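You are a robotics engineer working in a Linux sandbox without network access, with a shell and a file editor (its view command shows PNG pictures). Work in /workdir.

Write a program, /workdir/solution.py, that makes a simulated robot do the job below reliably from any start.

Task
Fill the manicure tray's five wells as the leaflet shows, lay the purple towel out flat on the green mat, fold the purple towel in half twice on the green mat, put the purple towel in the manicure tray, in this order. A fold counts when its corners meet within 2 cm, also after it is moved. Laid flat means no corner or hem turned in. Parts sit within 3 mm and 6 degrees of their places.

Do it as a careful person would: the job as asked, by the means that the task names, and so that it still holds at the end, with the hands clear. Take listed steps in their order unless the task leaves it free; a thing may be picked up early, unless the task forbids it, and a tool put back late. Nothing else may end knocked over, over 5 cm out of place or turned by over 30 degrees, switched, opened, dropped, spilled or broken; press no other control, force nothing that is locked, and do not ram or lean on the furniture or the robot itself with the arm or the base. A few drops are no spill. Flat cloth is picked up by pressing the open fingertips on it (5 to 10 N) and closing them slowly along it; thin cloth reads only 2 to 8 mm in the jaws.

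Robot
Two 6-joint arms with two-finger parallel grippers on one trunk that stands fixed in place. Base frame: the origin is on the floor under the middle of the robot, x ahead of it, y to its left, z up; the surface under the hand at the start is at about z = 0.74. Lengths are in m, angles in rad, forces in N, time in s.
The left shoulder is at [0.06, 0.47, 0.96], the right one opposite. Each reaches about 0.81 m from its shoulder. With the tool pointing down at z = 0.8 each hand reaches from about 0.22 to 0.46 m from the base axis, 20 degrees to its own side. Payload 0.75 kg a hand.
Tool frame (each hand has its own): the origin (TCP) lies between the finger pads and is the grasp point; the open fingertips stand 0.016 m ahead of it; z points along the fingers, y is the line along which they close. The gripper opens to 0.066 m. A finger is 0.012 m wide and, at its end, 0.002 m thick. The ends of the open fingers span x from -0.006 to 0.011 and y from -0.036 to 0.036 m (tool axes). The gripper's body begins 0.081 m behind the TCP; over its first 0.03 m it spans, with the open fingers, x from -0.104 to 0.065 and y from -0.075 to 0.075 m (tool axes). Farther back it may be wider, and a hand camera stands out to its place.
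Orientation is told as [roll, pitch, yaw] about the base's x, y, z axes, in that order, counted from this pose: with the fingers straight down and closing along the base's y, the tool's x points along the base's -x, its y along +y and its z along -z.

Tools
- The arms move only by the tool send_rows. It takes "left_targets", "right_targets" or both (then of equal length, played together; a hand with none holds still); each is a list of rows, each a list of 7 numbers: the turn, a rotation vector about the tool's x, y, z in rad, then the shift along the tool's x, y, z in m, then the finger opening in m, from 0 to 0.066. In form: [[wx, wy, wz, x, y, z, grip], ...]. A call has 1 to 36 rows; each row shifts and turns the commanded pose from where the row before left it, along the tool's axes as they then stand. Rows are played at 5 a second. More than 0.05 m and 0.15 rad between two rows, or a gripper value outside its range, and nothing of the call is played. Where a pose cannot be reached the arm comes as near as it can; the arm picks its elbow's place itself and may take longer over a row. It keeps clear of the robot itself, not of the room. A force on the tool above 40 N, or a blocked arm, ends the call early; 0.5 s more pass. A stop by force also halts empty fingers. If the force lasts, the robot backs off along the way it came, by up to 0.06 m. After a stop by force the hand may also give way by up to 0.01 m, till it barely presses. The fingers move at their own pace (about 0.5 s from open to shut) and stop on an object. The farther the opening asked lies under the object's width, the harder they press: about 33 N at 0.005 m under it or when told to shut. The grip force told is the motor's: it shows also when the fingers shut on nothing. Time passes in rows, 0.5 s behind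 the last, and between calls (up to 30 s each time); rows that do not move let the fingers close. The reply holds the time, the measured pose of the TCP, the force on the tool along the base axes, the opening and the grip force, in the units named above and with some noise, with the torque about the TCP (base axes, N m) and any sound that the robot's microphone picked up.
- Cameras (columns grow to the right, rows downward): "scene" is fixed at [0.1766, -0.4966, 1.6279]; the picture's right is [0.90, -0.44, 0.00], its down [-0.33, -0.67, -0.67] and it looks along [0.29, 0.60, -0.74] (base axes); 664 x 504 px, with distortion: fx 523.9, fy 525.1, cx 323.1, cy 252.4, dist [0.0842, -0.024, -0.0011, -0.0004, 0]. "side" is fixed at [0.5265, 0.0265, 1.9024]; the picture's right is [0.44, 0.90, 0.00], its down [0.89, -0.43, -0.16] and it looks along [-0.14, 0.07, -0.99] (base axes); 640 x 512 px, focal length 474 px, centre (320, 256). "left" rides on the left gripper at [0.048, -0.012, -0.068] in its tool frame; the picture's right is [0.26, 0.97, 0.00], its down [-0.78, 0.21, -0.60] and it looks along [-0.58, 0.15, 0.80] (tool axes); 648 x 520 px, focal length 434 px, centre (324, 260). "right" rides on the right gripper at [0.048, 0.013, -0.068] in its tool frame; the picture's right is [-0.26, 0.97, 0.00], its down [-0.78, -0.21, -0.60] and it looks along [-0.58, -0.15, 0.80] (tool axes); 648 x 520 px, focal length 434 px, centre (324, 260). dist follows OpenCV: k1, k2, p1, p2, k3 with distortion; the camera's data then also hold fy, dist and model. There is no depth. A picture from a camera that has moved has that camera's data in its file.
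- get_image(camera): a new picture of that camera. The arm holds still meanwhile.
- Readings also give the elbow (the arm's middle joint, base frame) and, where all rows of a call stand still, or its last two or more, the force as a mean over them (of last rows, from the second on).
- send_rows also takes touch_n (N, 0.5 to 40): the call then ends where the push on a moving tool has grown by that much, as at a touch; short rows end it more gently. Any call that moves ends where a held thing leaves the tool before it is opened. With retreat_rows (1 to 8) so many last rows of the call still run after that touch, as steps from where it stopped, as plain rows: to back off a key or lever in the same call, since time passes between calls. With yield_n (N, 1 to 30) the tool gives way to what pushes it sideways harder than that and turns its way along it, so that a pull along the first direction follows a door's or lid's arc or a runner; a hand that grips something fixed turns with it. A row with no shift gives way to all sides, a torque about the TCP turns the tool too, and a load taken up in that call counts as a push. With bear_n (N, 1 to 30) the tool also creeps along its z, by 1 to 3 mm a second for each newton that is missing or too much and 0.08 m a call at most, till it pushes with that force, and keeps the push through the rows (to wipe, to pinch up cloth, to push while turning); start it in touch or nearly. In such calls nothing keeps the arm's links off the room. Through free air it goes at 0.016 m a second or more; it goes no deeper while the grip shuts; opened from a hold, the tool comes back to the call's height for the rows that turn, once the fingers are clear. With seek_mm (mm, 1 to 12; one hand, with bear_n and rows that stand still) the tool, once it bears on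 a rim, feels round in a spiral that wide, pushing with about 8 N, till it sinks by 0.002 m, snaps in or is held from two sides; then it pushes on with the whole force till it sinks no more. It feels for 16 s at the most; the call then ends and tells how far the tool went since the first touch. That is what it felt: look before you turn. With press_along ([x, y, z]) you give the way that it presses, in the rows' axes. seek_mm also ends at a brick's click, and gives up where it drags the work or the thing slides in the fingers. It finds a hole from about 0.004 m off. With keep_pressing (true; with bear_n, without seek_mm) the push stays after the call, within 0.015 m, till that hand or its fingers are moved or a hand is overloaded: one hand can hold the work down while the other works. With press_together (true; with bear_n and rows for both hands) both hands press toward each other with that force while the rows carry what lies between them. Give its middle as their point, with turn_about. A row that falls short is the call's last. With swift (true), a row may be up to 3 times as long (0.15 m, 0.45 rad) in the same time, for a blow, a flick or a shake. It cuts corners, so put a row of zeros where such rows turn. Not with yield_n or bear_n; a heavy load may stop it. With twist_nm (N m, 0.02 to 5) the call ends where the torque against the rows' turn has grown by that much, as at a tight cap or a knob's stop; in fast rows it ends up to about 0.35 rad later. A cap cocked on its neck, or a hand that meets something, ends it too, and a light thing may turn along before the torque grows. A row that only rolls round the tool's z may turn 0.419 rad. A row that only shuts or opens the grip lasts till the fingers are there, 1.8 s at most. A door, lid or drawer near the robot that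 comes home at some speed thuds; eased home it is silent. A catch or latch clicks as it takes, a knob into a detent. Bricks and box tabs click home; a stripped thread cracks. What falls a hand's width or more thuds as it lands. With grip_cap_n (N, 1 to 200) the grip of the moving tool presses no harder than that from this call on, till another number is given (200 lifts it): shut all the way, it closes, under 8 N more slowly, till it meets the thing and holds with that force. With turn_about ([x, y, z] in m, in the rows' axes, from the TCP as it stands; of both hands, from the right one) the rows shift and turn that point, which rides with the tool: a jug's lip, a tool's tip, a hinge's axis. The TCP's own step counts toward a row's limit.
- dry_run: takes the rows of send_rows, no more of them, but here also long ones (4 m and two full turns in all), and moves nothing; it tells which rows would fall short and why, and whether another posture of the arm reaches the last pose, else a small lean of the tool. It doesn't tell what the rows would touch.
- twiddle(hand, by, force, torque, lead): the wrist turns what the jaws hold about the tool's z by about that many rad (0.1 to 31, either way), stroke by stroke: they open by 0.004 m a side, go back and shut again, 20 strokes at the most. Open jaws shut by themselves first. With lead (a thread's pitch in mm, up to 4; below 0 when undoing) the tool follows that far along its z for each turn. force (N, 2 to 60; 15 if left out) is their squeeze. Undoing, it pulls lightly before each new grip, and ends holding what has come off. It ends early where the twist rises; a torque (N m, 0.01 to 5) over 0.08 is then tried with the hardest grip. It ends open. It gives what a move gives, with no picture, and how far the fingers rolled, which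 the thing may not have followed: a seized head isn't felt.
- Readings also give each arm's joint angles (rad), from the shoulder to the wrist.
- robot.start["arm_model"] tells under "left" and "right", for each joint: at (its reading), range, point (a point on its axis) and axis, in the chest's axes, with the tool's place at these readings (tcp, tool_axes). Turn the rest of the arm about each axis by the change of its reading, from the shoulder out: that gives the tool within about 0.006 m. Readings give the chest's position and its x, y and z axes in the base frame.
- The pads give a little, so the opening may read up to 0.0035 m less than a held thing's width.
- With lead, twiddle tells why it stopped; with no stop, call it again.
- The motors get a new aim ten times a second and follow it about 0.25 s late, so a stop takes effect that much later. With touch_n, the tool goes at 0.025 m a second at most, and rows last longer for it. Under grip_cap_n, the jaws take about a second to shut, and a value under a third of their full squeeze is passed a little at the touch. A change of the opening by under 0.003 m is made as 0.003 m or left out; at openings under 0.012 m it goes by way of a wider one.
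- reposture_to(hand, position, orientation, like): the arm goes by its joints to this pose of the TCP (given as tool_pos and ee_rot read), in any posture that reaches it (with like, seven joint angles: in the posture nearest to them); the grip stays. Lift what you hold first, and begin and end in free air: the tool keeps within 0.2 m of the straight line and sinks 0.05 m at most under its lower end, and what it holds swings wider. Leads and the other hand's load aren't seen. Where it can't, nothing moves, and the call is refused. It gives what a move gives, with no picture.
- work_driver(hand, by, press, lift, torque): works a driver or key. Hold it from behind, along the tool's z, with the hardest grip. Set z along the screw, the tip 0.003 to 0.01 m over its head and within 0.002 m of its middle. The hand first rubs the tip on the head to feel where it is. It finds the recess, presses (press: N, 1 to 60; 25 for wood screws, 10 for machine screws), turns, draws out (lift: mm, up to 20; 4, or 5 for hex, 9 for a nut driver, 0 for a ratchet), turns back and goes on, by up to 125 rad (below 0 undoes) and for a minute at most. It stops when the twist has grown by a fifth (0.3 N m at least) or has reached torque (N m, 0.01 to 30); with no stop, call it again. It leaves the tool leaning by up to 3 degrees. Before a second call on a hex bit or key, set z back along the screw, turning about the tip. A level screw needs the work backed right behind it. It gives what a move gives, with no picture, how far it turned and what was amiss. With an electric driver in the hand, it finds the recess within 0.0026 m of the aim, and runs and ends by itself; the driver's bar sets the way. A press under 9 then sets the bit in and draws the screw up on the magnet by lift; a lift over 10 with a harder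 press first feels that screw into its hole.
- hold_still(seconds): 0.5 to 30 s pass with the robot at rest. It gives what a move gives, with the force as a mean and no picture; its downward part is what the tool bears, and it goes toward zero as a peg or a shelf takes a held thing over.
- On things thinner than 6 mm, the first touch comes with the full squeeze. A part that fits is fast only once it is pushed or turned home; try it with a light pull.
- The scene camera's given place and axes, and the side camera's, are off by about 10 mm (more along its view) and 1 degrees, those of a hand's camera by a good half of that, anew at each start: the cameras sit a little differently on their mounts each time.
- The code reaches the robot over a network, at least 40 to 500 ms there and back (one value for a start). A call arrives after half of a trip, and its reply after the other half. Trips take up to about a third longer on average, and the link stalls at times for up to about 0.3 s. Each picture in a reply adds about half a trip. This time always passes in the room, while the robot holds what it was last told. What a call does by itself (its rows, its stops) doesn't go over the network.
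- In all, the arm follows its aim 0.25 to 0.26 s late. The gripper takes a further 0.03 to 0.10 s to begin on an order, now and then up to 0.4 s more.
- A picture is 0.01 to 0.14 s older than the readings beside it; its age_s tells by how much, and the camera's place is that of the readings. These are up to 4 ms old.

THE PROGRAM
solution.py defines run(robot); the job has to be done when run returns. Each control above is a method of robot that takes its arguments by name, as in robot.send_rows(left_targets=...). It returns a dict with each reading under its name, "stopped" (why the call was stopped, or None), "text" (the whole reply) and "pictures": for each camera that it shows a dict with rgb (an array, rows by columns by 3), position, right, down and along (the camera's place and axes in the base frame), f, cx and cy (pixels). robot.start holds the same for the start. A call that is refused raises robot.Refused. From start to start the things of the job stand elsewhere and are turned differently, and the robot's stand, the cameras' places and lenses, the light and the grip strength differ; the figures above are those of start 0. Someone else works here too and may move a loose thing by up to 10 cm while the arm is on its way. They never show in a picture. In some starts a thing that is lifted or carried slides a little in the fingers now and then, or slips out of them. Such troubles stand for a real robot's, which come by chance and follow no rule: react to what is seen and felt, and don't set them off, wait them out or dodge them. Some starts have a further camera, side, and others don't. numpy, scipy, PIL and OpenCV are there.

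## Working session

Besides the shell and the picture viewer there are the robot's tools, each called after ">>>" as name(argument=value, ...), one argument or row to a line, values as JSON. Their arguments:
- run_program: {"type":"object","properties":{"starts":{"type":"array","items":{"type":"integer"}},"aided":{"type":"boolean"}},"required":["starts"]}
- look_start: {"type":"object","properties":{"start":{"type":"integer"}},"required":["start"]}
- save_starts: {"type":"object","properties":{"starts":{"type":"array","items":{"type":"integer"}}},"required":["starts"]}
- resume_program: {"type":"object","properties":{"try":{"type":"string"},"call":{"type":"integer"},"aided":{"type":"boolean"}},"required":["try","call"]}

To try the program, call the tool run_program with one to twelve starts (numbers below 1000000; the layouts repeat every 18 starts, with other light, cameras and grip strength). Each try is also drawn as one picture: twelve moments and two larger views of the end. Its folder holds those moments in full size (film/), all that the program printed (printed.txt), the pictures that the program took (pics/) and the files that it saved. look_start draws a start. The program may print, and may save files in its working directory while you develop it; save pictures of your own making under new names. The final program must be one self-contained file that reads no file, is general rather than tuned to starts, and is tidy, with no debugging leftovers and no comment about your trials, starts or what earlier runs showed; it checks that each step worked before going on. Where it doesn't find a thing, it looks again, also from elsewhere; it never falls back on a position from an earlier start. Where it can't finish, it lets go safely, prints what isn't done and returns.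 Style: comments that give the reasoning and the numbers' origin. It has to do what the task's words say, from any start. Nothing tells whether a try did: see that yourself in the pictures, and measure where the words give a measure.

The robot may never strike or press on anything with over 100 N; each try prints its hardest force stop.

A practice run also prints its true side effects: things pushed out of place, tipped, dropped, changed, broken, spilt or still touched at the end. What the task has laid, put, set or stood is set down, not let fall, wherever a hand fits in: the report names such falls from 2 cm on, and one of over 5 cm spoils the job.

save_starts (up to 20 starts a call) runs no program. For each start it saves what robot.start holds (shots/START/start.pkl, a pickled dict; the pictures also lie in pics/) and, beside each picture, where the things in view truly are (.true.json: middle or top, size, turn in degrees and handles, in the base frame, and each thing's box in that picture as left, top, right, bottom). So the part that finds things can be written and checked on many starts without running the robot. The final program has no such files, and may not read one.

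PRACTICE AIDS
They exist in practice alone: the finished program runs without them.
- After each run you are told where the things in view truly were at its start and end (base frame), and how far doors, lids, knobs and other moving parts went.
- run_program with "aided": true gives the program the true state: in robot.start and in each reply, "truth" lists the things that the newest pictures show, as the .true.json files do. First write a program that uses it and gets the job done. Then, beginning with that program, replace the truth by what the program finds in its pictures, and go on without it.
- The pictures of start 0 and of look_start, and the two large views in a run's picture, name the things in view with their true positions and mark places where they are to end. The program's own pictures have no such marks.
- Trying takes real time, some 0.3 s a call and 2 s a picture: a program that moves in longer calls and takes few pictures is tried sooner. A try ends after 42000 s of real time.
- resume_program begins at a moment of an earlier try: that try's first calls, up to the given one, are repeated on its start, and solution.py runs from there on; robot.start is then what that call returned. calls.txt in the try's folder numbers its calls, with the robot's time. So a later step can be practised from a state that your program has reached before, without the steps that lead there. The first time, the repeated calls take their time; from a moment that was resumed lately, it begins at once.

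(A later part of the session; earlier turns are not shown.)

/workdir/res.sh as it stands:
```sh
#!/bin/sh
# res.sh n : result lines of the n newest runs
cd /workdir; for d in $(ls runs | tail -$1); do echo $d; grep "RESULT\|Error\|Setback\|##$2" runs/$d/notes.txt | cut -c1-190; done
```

>>> run_program(
  starts=[7,11,14,17,28,32,34],
  aided=true,
)

```text
start 7: the program ran to its end; ended at 1300 s after 699 calls; force stops 0; side effects: none; picture: runs/065_start7/film.png
truly, at the start (base frame, m): manicure tray middle [0.541, 0.471, 0.751], turned -14.0 degrees; red polish bottle middle [0.299, 0.57, 0.775], turned -10.0 degrees; remover bottle middle [0.32, 0.38, 0.789], turned 49.0 degrees; cuticle cream jar middle [0.29, 0.475, 0.76], turned -85.0 degrees; pink polish bottle middle [0.323, -0.321, 0.775], turned 51.0 degrees; nail buffer block middle [0.353, -0.196, 0.785], turned 99.0 degrees; purple towel middle [0.542, -0.259, 0.763], its own corners [[0.503, -0.16, 0.746], [0.503, -0.293, 0.742], [0.581, -0.371, 0.743], [0.605, -0.119, 0.746]], 27% lying open; green mat top [0.461, 0.07, 0.743], turned 90.0 degrees; manicure tray top [0.51, 0.479, 0.746], turned 76.0 degrees; manicure tray leaflet middle [0.775, 0.07, 0.873], turned -93.0 degrees
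truly, at the end (base frame, m): manicure tray middle [0.539, 0.47, 0.751], turned -14.0 degrees; red polish bottle middle [0.625, 0.391, 0.783], turned -104.0 degrees; remover bottle middle [0.664, 0.542, 0.797], turned -106.0 degrees; cuticle cream jar middle [0.639, 0.442, 0.768], turned 159.0 degrees; pink polish bottle middle [0.613, 0.345, 0.783], turned -105.0 degrees; nail buffer block middle [0.652, 0.493, 0.793], turned 166.0 degrees; purple towel middle [0.493, 0.481, 0.758], its own corners [[0.418, 0.398, 0.773], [0.417, 0.402, 0.749], [0.413, 0.395, 0.753], [0.414, 0.388, 0.756]], 26% lying open; green mat top [0.461, 0.07, 0.743], turned 90.0 degrees; manicure tray top [0.508, 0.478, 0.746], turned 76.0 degrees; white round bead middle [0.456, -0.54, 0.753], turned -90.0 degrees; purple round bead middle [0.406, -0.59, 0.753], turned -90.0 degrees; gold flat bead middle [0.506, -0.54, 0.75], turned -90.0 degrees; black round bead middle [0.456, -0.59, 0.753], turned -90.0 degrees; red round bead middle [0.506, -0.59, 0.753], turned -90.0 degrees; charm pin middle [0.476, -0.69, 0.813], turned -90.0 degrees
[699 1300s v197] end real 2219 cpu 98 MB 311

start 11: the program ran to its end; ended at 858 s after 454 calls; force stops 0; side effects: none; picture: runs/065_start11/film.png
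truly, at the start (base frame, m): manicure tray middle [0.605, 0.463, 0.751], turned 6.0 degrees; red polish bottle middle [0.408, 0.365, 0.775], turned 88.0 degrees; remover bottle middle [0.415, 0.482, 0.789], turned -178.0 degrees; cuticle cream jar middle [0.4, 0.588, 0.76], turned 100.0 degrees; pink polish bottle middle [0.386, -0.211, 0.775], turned 156.0 degrees; nail buffer block middle [0.358, -0.132, 0.785], turned 34.0 degrees; purple towel middle [0.635, -0.299, 0.763], its own corners [[0.581, -0.207, 0.743], [0.603, -0.331, 0.742], [0.705, -0.415, 0.743], [0.666, -0.158, 0.748]], 28% lying open; green mat top [0.561, 0.07, 0.743], turned 90.0 degrees; manicure tray top [0.574, 0.46, 0.746], turned 96.0 degrees
truly, at the end (base frame, m): manicure tray middle [0.601, 0.463, 0.751], turned 5.0 degrees; red polish bottle middle [0.709, 0.417, 0.783], turned -84.0 degrees; remover bottle middle [0.695, 0.572, 0.797], turned -86.0 degrees; cuticle cream jar middle [0.705, 0.47, 0.768], turned 16.0 degrees; pink polish bottle middle [0.714, 0.37, 0.783], turned -85.0 degrees; nail buffer block middle [0.699, 0.522, 0.793], turned 97.0 degrees; purple towel middle [0.56, 0.46, 0.762], its own corners [[0.585, 0.373, 0.749], [0.511, 0.352, 0.763], [0.504, 0.339, 0.756], [0.497, 0.353, 0.752]], 27% lying open; green mat top [0.561, 0.07, 0.743], turned 90.0 degrees; manicure tray top [0.57, 0.46, 0.746], turned 95.0 degrees; purple round bead middle [0.506, -0.59, 0.753], turned -90.0 degrees; black round bead middle [0.556, -0.59, 0.753], turned -90.0 degrees
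[454 858s v156] end real 1123 cpu 67 MB 305

start 14: the program ran to its end; ended at 958 s after 480 calls; force stops 0; side effects: none; picture: runs/065_start14/film.png
truly, at the start (base frame, m): manicure tray middle [0.622, 0.486, 0.751], turned -1.0 degrees; red polish bottle middle [0.429, 0.402, 0.775], turned -76.0 degrees; remover bottle middle [0.407, 0.501, 0.789], turned -88.0 degrees; cuticle cream jar middle [0.383, 0.57, 0.76], turned 36.0 degrees; pink polish bottle middle [0.448, -0.327, 0.775], turned 31.0 degrees; nail buffer block middle [0.394, -0.244, 0.785], turned 72.0 degrees; purple towel middle [0.644, -0.326, 0.763], its own corners [[0.585, -0.236, 0.751], [0.62, -0.361, 0.742], [0.73, -0.436, 0.743], [0.671, -0.18, 0.743]], 26% lying open; green mat top [0.561, 0.07, 0.743], turned 90.0 degrees; manicure tray top [0.59, 0.486, 0.746], turned 89.0 degrees
truly, at the end (base frame, m): manicure tray middle [0.615, 0.486, 0.751], turned -1.0 degrees; red polish bottle middle [0.717, 0.427, 0.783], turned -92.0 degrees; remover bottle middle [0.72, 0.582, 0.797], turned -92.0 degrees; cuticle cream jar middle [0.717, 0.48, 0.768], turned -41.0 degrees; pink polish bottle middle [0.716, 0.38, 0.783], turned -90.0 degrees; nail buffer block middle [0.719, 0.533, 0.793], turned -1.0 degrees; purple towel middle [0.573, 0.489, 0.76], its own corners [[0.523, 0.381, 0.759], [0.509, 0.389, 0.753], [0.514, 0.394, 0.749], [0.514, 0.394, 0.77]], 25% lying open; green mat top [0.561, 0.07, 0.743], turned 90.0 degrees; manicure tray top [0.584, 0.486, 0.746], turned 89.0 degrees; white round bead middle [0.556, -0.54, 0.753], turned -90.0 degrees; purple round bead middle [0.506, -0.59, 0.753], turned -90.0 degrees; black round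 bead middle [0.556, -0.59, 0.753], turned -90.0 degrees; gold flat bead middle [0.606, -0.54, 0.75], turned -90.0 degrees; red round bead middle [0.606, -0.59, 0.753], turned -90.0 degrees
[480 958s v157] end real 1367 cpu 66 MB 304

start 17: the program ran to its end; ended at 1375 s after 727 calls; force stops 0; side effects: none; picture: runs/065_start17/film.png
truly, at the start (base frame, m): manicure tray middle [0.526, 0.468, 0.751], turned 2.0 degrees; red polish bottle middle [0.261, 0.183, 0.775], turned 16.0 degrees; remover bottle middle [0.276, 0.395, 0.789], turned 6.0 degrees; cuticle cream jar middle [0.335, 0.494, 0.76], turned -112.0 degrees; pink polish bottle middle [0.328, -0.236, 0.775], turned -59.0 degrees; nail buffer block middle [0.252, -0.176, 0.785], turned -8.0 degrees; purple towel middle [0.544, -0.262, 0.763], its own corners [[0.491, -0.159, 0.746], [0.502, -0.307, 0.743], [0.608, -0.383, 0.743], [0.601, -0.116, 0.746]], 29% lying open; green mat top [0.461, 0.07, 0.743], turned 90.0 degrees; manicure tray top [0.495, 0.467, 0.746], turned 92.0 degrees
truly, at the end (base frame, m): manicure tray middle [0.523, 0.468, 0.751], turned 2.0 degrees; red polish bottle middle [0.629, 0.416, 0.783], turned -89.0 degrees; remover bottle middle [0.623, 0.571, 0.797], turned -88.0 degrees; cuticle cream jar middle [0.627, 0.469, 0.768], turned 131.0 degrees; pink polish bottle middle [0.63, 0.369, 0.783], turned -90.0 degrees; nail buffer block middle [0.625, 0.522, 0.793], turned 2.0 degrees; purple towel middle [0.408, 0.026, 0.764], its own corners [[0.454, 0.058, 0.802], [0.452, 0.104, 0.763], [0.448, 0.107, 0.757], [0.406, -0.089, 0.746]], 23% lying open; green mat top [0.461, 0.07, 0.743], turned 90.0 degrees; manicure tray top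 [0.492, 0.467, 0.746], turned 92.0 degrees; white round bead middle [0.456, -0.54, 0.753], turned -90.0 degrees; purple round bead middle [0.406, -0.59, 0.753], turned -90.0 degrees; black round bead middle [0.456, -0.59, 0.753], turned -90.0 degrees; red round bead middle [0.506, -0.59, 0.753], turned -90.0 degrees; charm pin middle [0.476, -0.69, 0.813], turned -90.0 degrees
[727 1375s v189] end real 2225 cpu 89 MB 327

start 28: the program ran to its end; ended at 1133 s after 518 calls; force stops 0; side effects: none; picture: runs/065_start28/film.png
truly, at the start (base frame, m): manicure tray middle [0.6, 0.519, 0.751], turned 5.0 degrees; red polish bottle middle [0.412, 0.5, 0.775], turned 143.0 degrees; remover bottle middle [0.304, 0.271, 0.789], turned -26.0 degrees; cuticle cream jar middle [0.311, 0.53, 0.76], turned 15.0 degrees; pink polish bottle middle [0.368, -0.295, 0.775], turned 165.0 degrees; nail buffer block middle [0.364, -0.205, 0.785], turned 46.0 degrees; purple towel middle [0.604, -0.247, 0.763], its own corners [[0.526, -0.167, 0.743], [0.577, -0.291, 0.742], [0.704, -0.331, 0.743], [0.603, -0.186, 0.773]], 26% lying open; green mat top [0.511, 0.12, 0.743], turned 90.0 degrees; manicure tray top [0.569, 0.516, 0.746], turned 95.0 degrees
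truly, at the end (base frame, m): manicure tray middle [0.593, 0.517, 0.751], turned 5.0 degrees; red polish bottle middle [0.7, 0.47, 0.783], turned -87.0 degrees; remover bottle middle [0.688, 0.625, 0.797], turned -85.0 degrees; cuticle cream jar middle [0.696, 0.523, 0.768], turned -129.0 degrees; pink polish bottle middle [0.704, 0.423, 0.783], turned -86.0 degrees; nail buffer block middle [0.691, 0.575, 0.793], turned 5.0 degrees; purple towel middle [0.555, 0.505, 0.76], its own corners [[0.502, 0.408, 0.753], [0.493, 0.41, 0.774], [0.499, 0.396, 0.766], [0.494, 0.401, 0.761]], 26% lying open; green mat top [0.511, 0.12, 0.743], turned 90.0 degrees; manicure tray top [0.561, 0.515, 0.746], turned 95.0 degrees; purple round bead middle [0.456, -0.54, 0.753], turned -90.0 degrees; white round bead middle [0.506, -0.49, 0.753], turned -90.0 degrees; black round bead middle [0.506, -0.54, 0.753], turned -90.0 degrees; gold flat bead middle [0.556, -0.49, 0.75], turned -90.0 degrees; red round bead middle [0.556, -0.54, 0.753], turned -90.0 degrees
[518 1132s v168] end real 1637 cpu 68 MB 304

start 32: the program ran to its end; ended at 1251 s after 620 calls; force stops 0; side effects: none; picture: runs/065_start32/film.png
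truly, at the start (base frame, m): manicure tray middle [0.622, 0.486, 0.751], turned -1.0 degrees; red polish bottle middle [0.429, 0.402, 0.775], turned -76.0 degrees; remover bottle middle [0.407, 0.501, 0.789], turned -88.0 degrees; cuticle cream jar middle [0.383, 0.57, 0.76], turned 36.0 degrees; pink polish bottle middle [0.448, -0.327, 0.775], turned 31.0 degrees; nail buffer block middle [0.394, -0.244, 0.785], turned 72.0 degrees; purple towel middle [0.644, -0.326, 0.763], its own corners [[0.585, -0.236, 0.751], [0.62, -0.361, 0.742], [0.73, -0.436, 0.743], [0.671, -0.18, 0.743]], 26% lying open; green mat top [0.561, 0.07, 0.743], turned 90.0 degrees; manicure tray top [0.59, 0.486, 0.746], turned 89.0 degrees
truly, at the end (base frame, m): manicure tray middle [0.616, 0.483, 0.751], turned 0.0 degrees; red polish bottle middle [0.719, 0.426, 0.783], turned -89.0 degrees; remover bottle middle [0.72, 0.583, 0.797], turned -91.0 degrees; cuticle cream jar middle [0.719, 0.48, 0.768], turned -40.0 degrees; pink polish bottle middle [0.718, 0.379, 0.783], turned -90.0 degrees; nail buffer block middle [0.72, 0.532, 0.793], turned 0.0 degrees; purple towel middle [0.576, 0.476, 0.758], its own corners [[0.503, 0.382, 0.753], [0.507, 0.374, 0.754], [0.507, 0.384, 0.769], [0.507, 0.39, 0.749]], 26% lying open; green mat top [0.561, 0.07, 0.743], turned 90.0 degrees; manicure tray top [0.585, 0.483, 0.746], turned 90.0 degrees; white round bead middle [0.556, -0.54, 0.753], turned -90.0 degrees; purple round bead middle [0.506, -0.59, 0.753], turned -90.0 degrees; black round bead middle [0.556, -0.59, 0.753], turned -90.0 degrees; gold flat bead middle [0.606, -0.54, 0.75], turned -90.0 degrees; red round bead middle [0.606, -0.59, 0.753], turned -90.0 degrees
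[620 1251s v196] end real 1687 cpu 79 MB 310

start 34: the program ran to its end; ended at 1876 s after 1037 calls; force stops 0; side effects: none; picture: runs/065_start34/film.png
truly, at the start (base frame, m): manicure tray middle [0.585, 0.473, 0.751], turned -15.0 degrees; red polish bottle middle [0.379, 0.5, 0.775], turned -113.0 degrees; remover bottle middle [0.307, 0.198, 0.789], turned 140.0 degrees; cuticle cream jar middle [0.366, 0.579, 0.76], turned -63.0 degrees; pink polish bottle middle [0.342, -0.302, 0.775], turned 91.0 degrees; nail buffer block middle [0.433, -0.309, 0.785], turned -53.0 degrees; purple towel middle [0.59, -0.288, 0.762], its own corners [[0.543, -0.188, 0.743], [0.554, -0.319, 0.742], [0.666, -0.39, 0.743], [0.61, -0.231, 0.778]], 26% lying open; green mat top [0.511, 0.07, 0.743], turned 90.0 degrees; manicure tray top [0.555, 0.481, 0.746], turned 75.0 degrees
truly, at the end (base frame, m): manicure tray middle [0.581, 0.472, 0.751], turned -15.0 degrees; red polish bottle middle [0.666, 0.391, 0.783], turned -104.0 degrees; remover bottle middle [0.707, 0.542, 0.797], turned -104.0 degrees; cuticle cream jar middle [0.681, 0.442, 0.768], turned -164.0 degrees; pink polish bottle middle [0.654, 0.346, 0.783], turned -105.0 degrees; nail buffer block middle [0.694, 0.494, 0.793], turned -103.0 degrees; purple towel middle [0.533, 0.48, 0.758], its own corners [[0.449, 0.402, 0.772], [0.444, 0.415, 0.749], [0.443, 0.405, 0.751], [0.448, 0.391, 0.752]], 26% lying open; green mat top [0.511, 0.07, 0.743], turned 90.0 degrees; manicure tray top [0.551, 0.48, 0.746], turned 75.0 degrees; white round bead middle [0.506, -0.54, 0.753], turned -90.0 degrees; purple round bead middle [0.456, -0.59, 0.753], turned -90.0 degrees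; black round bead middle [0.506, -0.59, 0.753], turned -90.0 degrees; gold flat bead middle [0.556, -0.54, 0.75], turned -90.0 degrees; red round bead middle [0.556, -0.59, 0.753], turned -90.0 degrees; charm pin middle [0.526, -0.69, 0.813], turned -90.0 degrees
[1037 1876s v272] end real 3701 cpu 126 MB 346
```

```bash
cd /workdir; ./res.sh 7 '\|!!'
```

```text
065_start11
[335 609s v122] RESULT hand +1
[358 654s v128] RESULT fold1 A 4,1 B 10,1 | 2,2,6 -2,1,12 2,397,15 12,398,7 | 145,-1 141,389 3,397 turn -1
[395 725s v134] RESULT fold2 A 10,1 B 6,18 B-A 5,-4 SPREAD 19 | 8,14,6 -2,12,12 5,0,19 11,18,25 | 152,7 152,199 0,202 turn 3
[401 740s v137] RESULT      measured 18.2
[427 806s v143] RESULT stow A 90,1 B 10,11 B-A -36,-10 SPREAD 90 | 87,19,9 -3,18,12 1,3,16 10,14,23 | 175,47 158,217 17,205 turn 12
[433 816s v146] RESULT      measured 17.9
[453 854s v156] ## Done: the wells are filled, and the towel lies folded in the tray.
065_start14
[361 692s v122] RESULT hand +1
[384 746s v128] RESULT fold1 A 3,1 B 5,3 | 1,1,6 -2,0,12 -3,394,20 2,397,9 | 144,7 146,389 -2,396 turn -2
[419 816s v134] RESULT fold2 A 3,1 B 1,15 B-A 6,3 SPREAD 15 | 1,7,6 -2,6,11 4,1,16 6,16,24 | 146,3 147,178 -1,200 turn 1
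[425 830s v137] RESULT      measured 17.1
[453 904s v144] RESULT stow A 5,5 B -8,13 B-A 7,-4 SPREAD 16 | 6,17,9 1,12,13 15,3,19 6,17,30 | 147,28 147,209 -1,201 turn 2
[459 916s v147] RESULT      measured 17.2
[479 953s v157] ## Done: the wells are filled, and the towel lies folded in the tray.
065_start17
[357 622s v118] !! send_rows stopped in row 4 (left hand): the held thing left the tool; the commanded pose is now the measured one {'stopped in row 4 (left hand)': 'the held thing left the 
[357 622s v118] ## towel: the move was stopped: stopped in row 4 (left hand): the held thing left the tool; the commanded pose is now the measured one
[465 840s v140] RESULT hand -1
[489 890s v146] RESULT fold1 A 5,2 B 6,2 | 5,1,6 0,-1,11 -1,395,10 5,397,7 | 145,3 145,394 0,396 turn -0
[523 952s v150] RESULT fold2 A 6,2 B 3,15 B-A -5,3 SPREAD 15 | 9,8,6 3,6,12 -1,2,24 2,17,26 | 151,6 149,196 1,203 turn 1
[529 965s v153] RESULT      measured 15.8
[541 996s v154] ## towel: not all of its layers are in the fingers
[645 1204s v176] RESULT hand -1
[666 1248s v180] RESULT fold1 A 6,-2 B 8,3 | 6,-1,6 0,1,11 -4,394,10 4,398,6 | 136,2 140,398 -4,396 turn -2
[702 1317s v186] RESULT fold2 A 6,-1 B 6,17 B-A -2,2 SPREAD 18 | 7,7,6 1,8,11 -1,1,24 5,18,29 | 139,8 145,201 -6,203 turn -1
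[708 1332s v189] RESULT      measured 20.2
[718 1357s v189] ## towel: not all of its layers are in the fingers
[718 1357s v189] ## Not done: laying out, folding and putting away the towel (the towel could not be folded neatly and put in the tray).
065_start28
[401 850s v135] RESULT hand +1
[424 909s v141] RESULT fold1 A 9,0 B 6,3 | 9,1,6 0,1,20 -6,394,13 0,397,6 | 134,10 139,395 -5,395 turn -1
[457 981s v145] RESULT fold2 A 9,2 B 2,16 B-A 1,1 SPREAD 16 | 7,7,6 -2,6,15 3,-1,20 4,15,28 | 143,8 145,195 -2,204 turn 2
[463 998s v148] RESULT      measured 16.0
[491 1072s v155] RESULT stow A 8,7 B -5,14 B-A -2,-1 SPREAD 15 | 9,13,13 1,7,21 5,2,26 0,16,34 | 139,28 142,205 -2,205 turn 3
[497 1085s v158] RESULT      measured 14.9
[517 1128s v168] ## Done: the wells are filled, and the towel lies folded in the tray.
065_start32
[187 330s v76] ## nail buffer: it did not go down into its well
[474 921s v156] RESULT hand -1
[494 971s v160] RESULT fold1 A 0,0 B 8,3 | -1,0,6 -1,0,12 -3,393,12 5,396,6 | 145,2 146,391 -1,391 turn -0
[530 1045s v166] RESULT fold2 A 1,0 B 8,16 B-A 4,1 SPREAD 18 | 0,6,6 -1,6,12 0,-1,21 8,15,28 | 146,2 147,194 -1,199 turn -1
[536 1059s v169] RESULT      measured 20.0
[559 1113s v173] RESULT even A 4,1 B 2,12 B-A 7,-3 SPREAD 12 | 1,10,6 -3,10,11 5,1,15 7,13,30 | 149,-3 147,193 2,193 turn 5
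[565 1128s v176] RESULT      measured 16.3
[593 1196s v183] RESULT stow A 4,8 B 0,10 B-A 2,-7 SPREAD 16 | 3,16,9 0,8,13 4,0,14 3,10,29 | 145,14 145,202 1,203 turn -2
[599 1207s v186] RESULT      measured 10.0
[619 1247s v196] ## Done: the wells are filled, and the towel lies folded in the tray.
065_start34
[412 675s v135] RESULT hand +1
[432 724s v139] RESULT fold1 A 2,-3 B 5,-1 | 2,-3,6 0,0,11 -7,393,13 -2,392,6 | 134,7 140,391 -6,392 turn 0
[465 777s v143] RESULT fold2 A 2,-3 B 6,22 B-A 20,-15 SPREAD 33 | -16,27,6 -19,30,11 0,3,18 6,25,31 | 151,19 150,196 1,219 turn 10
[471 788s v146] RESULT      measured 34.4
[471 788s v146] ## towel: its corners do not meet
[636 1105s v184] RESULT hand -1
[659 1155s v190] RESULT fold1 A 3,-2 B 3,1 | 3,-1,13 0,1,22 -9,393,12 -6,394,6 | 130,8 138,391 -8,393 turn -0
[692 1208s v194] RESULT fold2 A 4,-1 B 6,17 B-A 8,-12 SPREAD 22 | 1,19,9 -3,21,15 3,0,16 9,17,32 | 146,8 148,202 -1,209 turn 5
[698 1220s v197] RESULT      measured 27.7
[718 1264s v199] RESULT even A 6,6 B -5,11 B-A 6,-26 SPREAD 35 | 2,27,7 -4,21,14 8,-7,9 3,4,24 | 149,1 147,189 3,173 turn 18
[724 1277s v202] RESULT      measured 35.2
[724 1277s v202] ## towel: its corners do not meet
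[910 1623s v244] RESULT hand -1
[933 1668s v250] RESULT fold1 A 3,1 B 4,4 | 2,1,6 -1,0,15 0,393,11 4,397,7 | 147,6 146,390 0,394 turn 1
[966 1720s v254] RESULT fold2 A 4,1 B 10,21 B-A 8,3 SPREAD 24 | 2,12,6 -2,11,13 2,4,20 12,25,38 | 145,8 146,200 -1,209 turn 4
[972 1732s v257] RESULT      measured 28.0
[992 1777s v259] RESULT even A 5,9 B 5,9 B-A 8,-12 SPREAD 21 | 2,24,6 -3,15,9 5,3,7 10,12,32 | 149,2 147,194 2,175 turn 13
[998 1790s v262] RESULT      measured 11.2
[1026 1855s v269] RESULT stow A -1,10 B -1,11 B-A 8,-12 SPREAD 24 | -2,24,9 0,14,11 7,1,12 6,12,32 | 151,18 149,204 2,207 turn -12
[1032 1867s v272] RESULT      measured 20.1
[1032 1867s v272] ## towel: its corners have come apart in the tray
[1032 1867s v272] ## Not done: laying out, folding and putting away the towel (the towel could not be folded neatly and put in the tray).
065_start7
[396 678s v128] RESULT hand +1
[417 726s v132] RESULT fold1 A 9,-5 B 2,-5 | 9,3,6 0,8,7 1,404,12 3,399,7 | 144,9 142,399 2,402 turn 0
[456 797s v138] RESULT fold2 A 9,-5 B 9,22 B-A 7,9 SPREAD 24 | 7,0,6 -2,5,7 5,1,26 14,23,28 | 143,-2 146,194 -3,205 turn 2
[462 811s v141] RESULT      measured 26.6
[482 854s v143] ## towel: it does not lie neatly folded
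[582 1053s v165] RESULT hand -1
[602 1098s v169] RESULT fold1 A 8,3 B 8,7 | 8,3,6 1,0,11 -11,393,17 -3,400,6 | 125,10 135,394 -10,398 turn 0
[636 1160s v173] RESULT fold2 A 9,2 B 7,16 B-A 2,0 SPREAD 17 | 8,11,6 -1,9,11 1,3,16 8,18,27 | 142,6 144,197 -2,208 turn 4
[642 1173s v176] RESULT      measured 17.0
[672 1254s v184] RESULT stow A 3,7 B 3,10 B-A 2,-5 SPREAD 14 | 1,16,9 -2,8,13 0,1,16 3,12,33 | 148,7 148,197 0,202 turn -6
[678 1264s v187] RESULT      measured 12.4
[698 1297s v197] ## Done: the wells are filled, and the towel lies folded in the tray.
```

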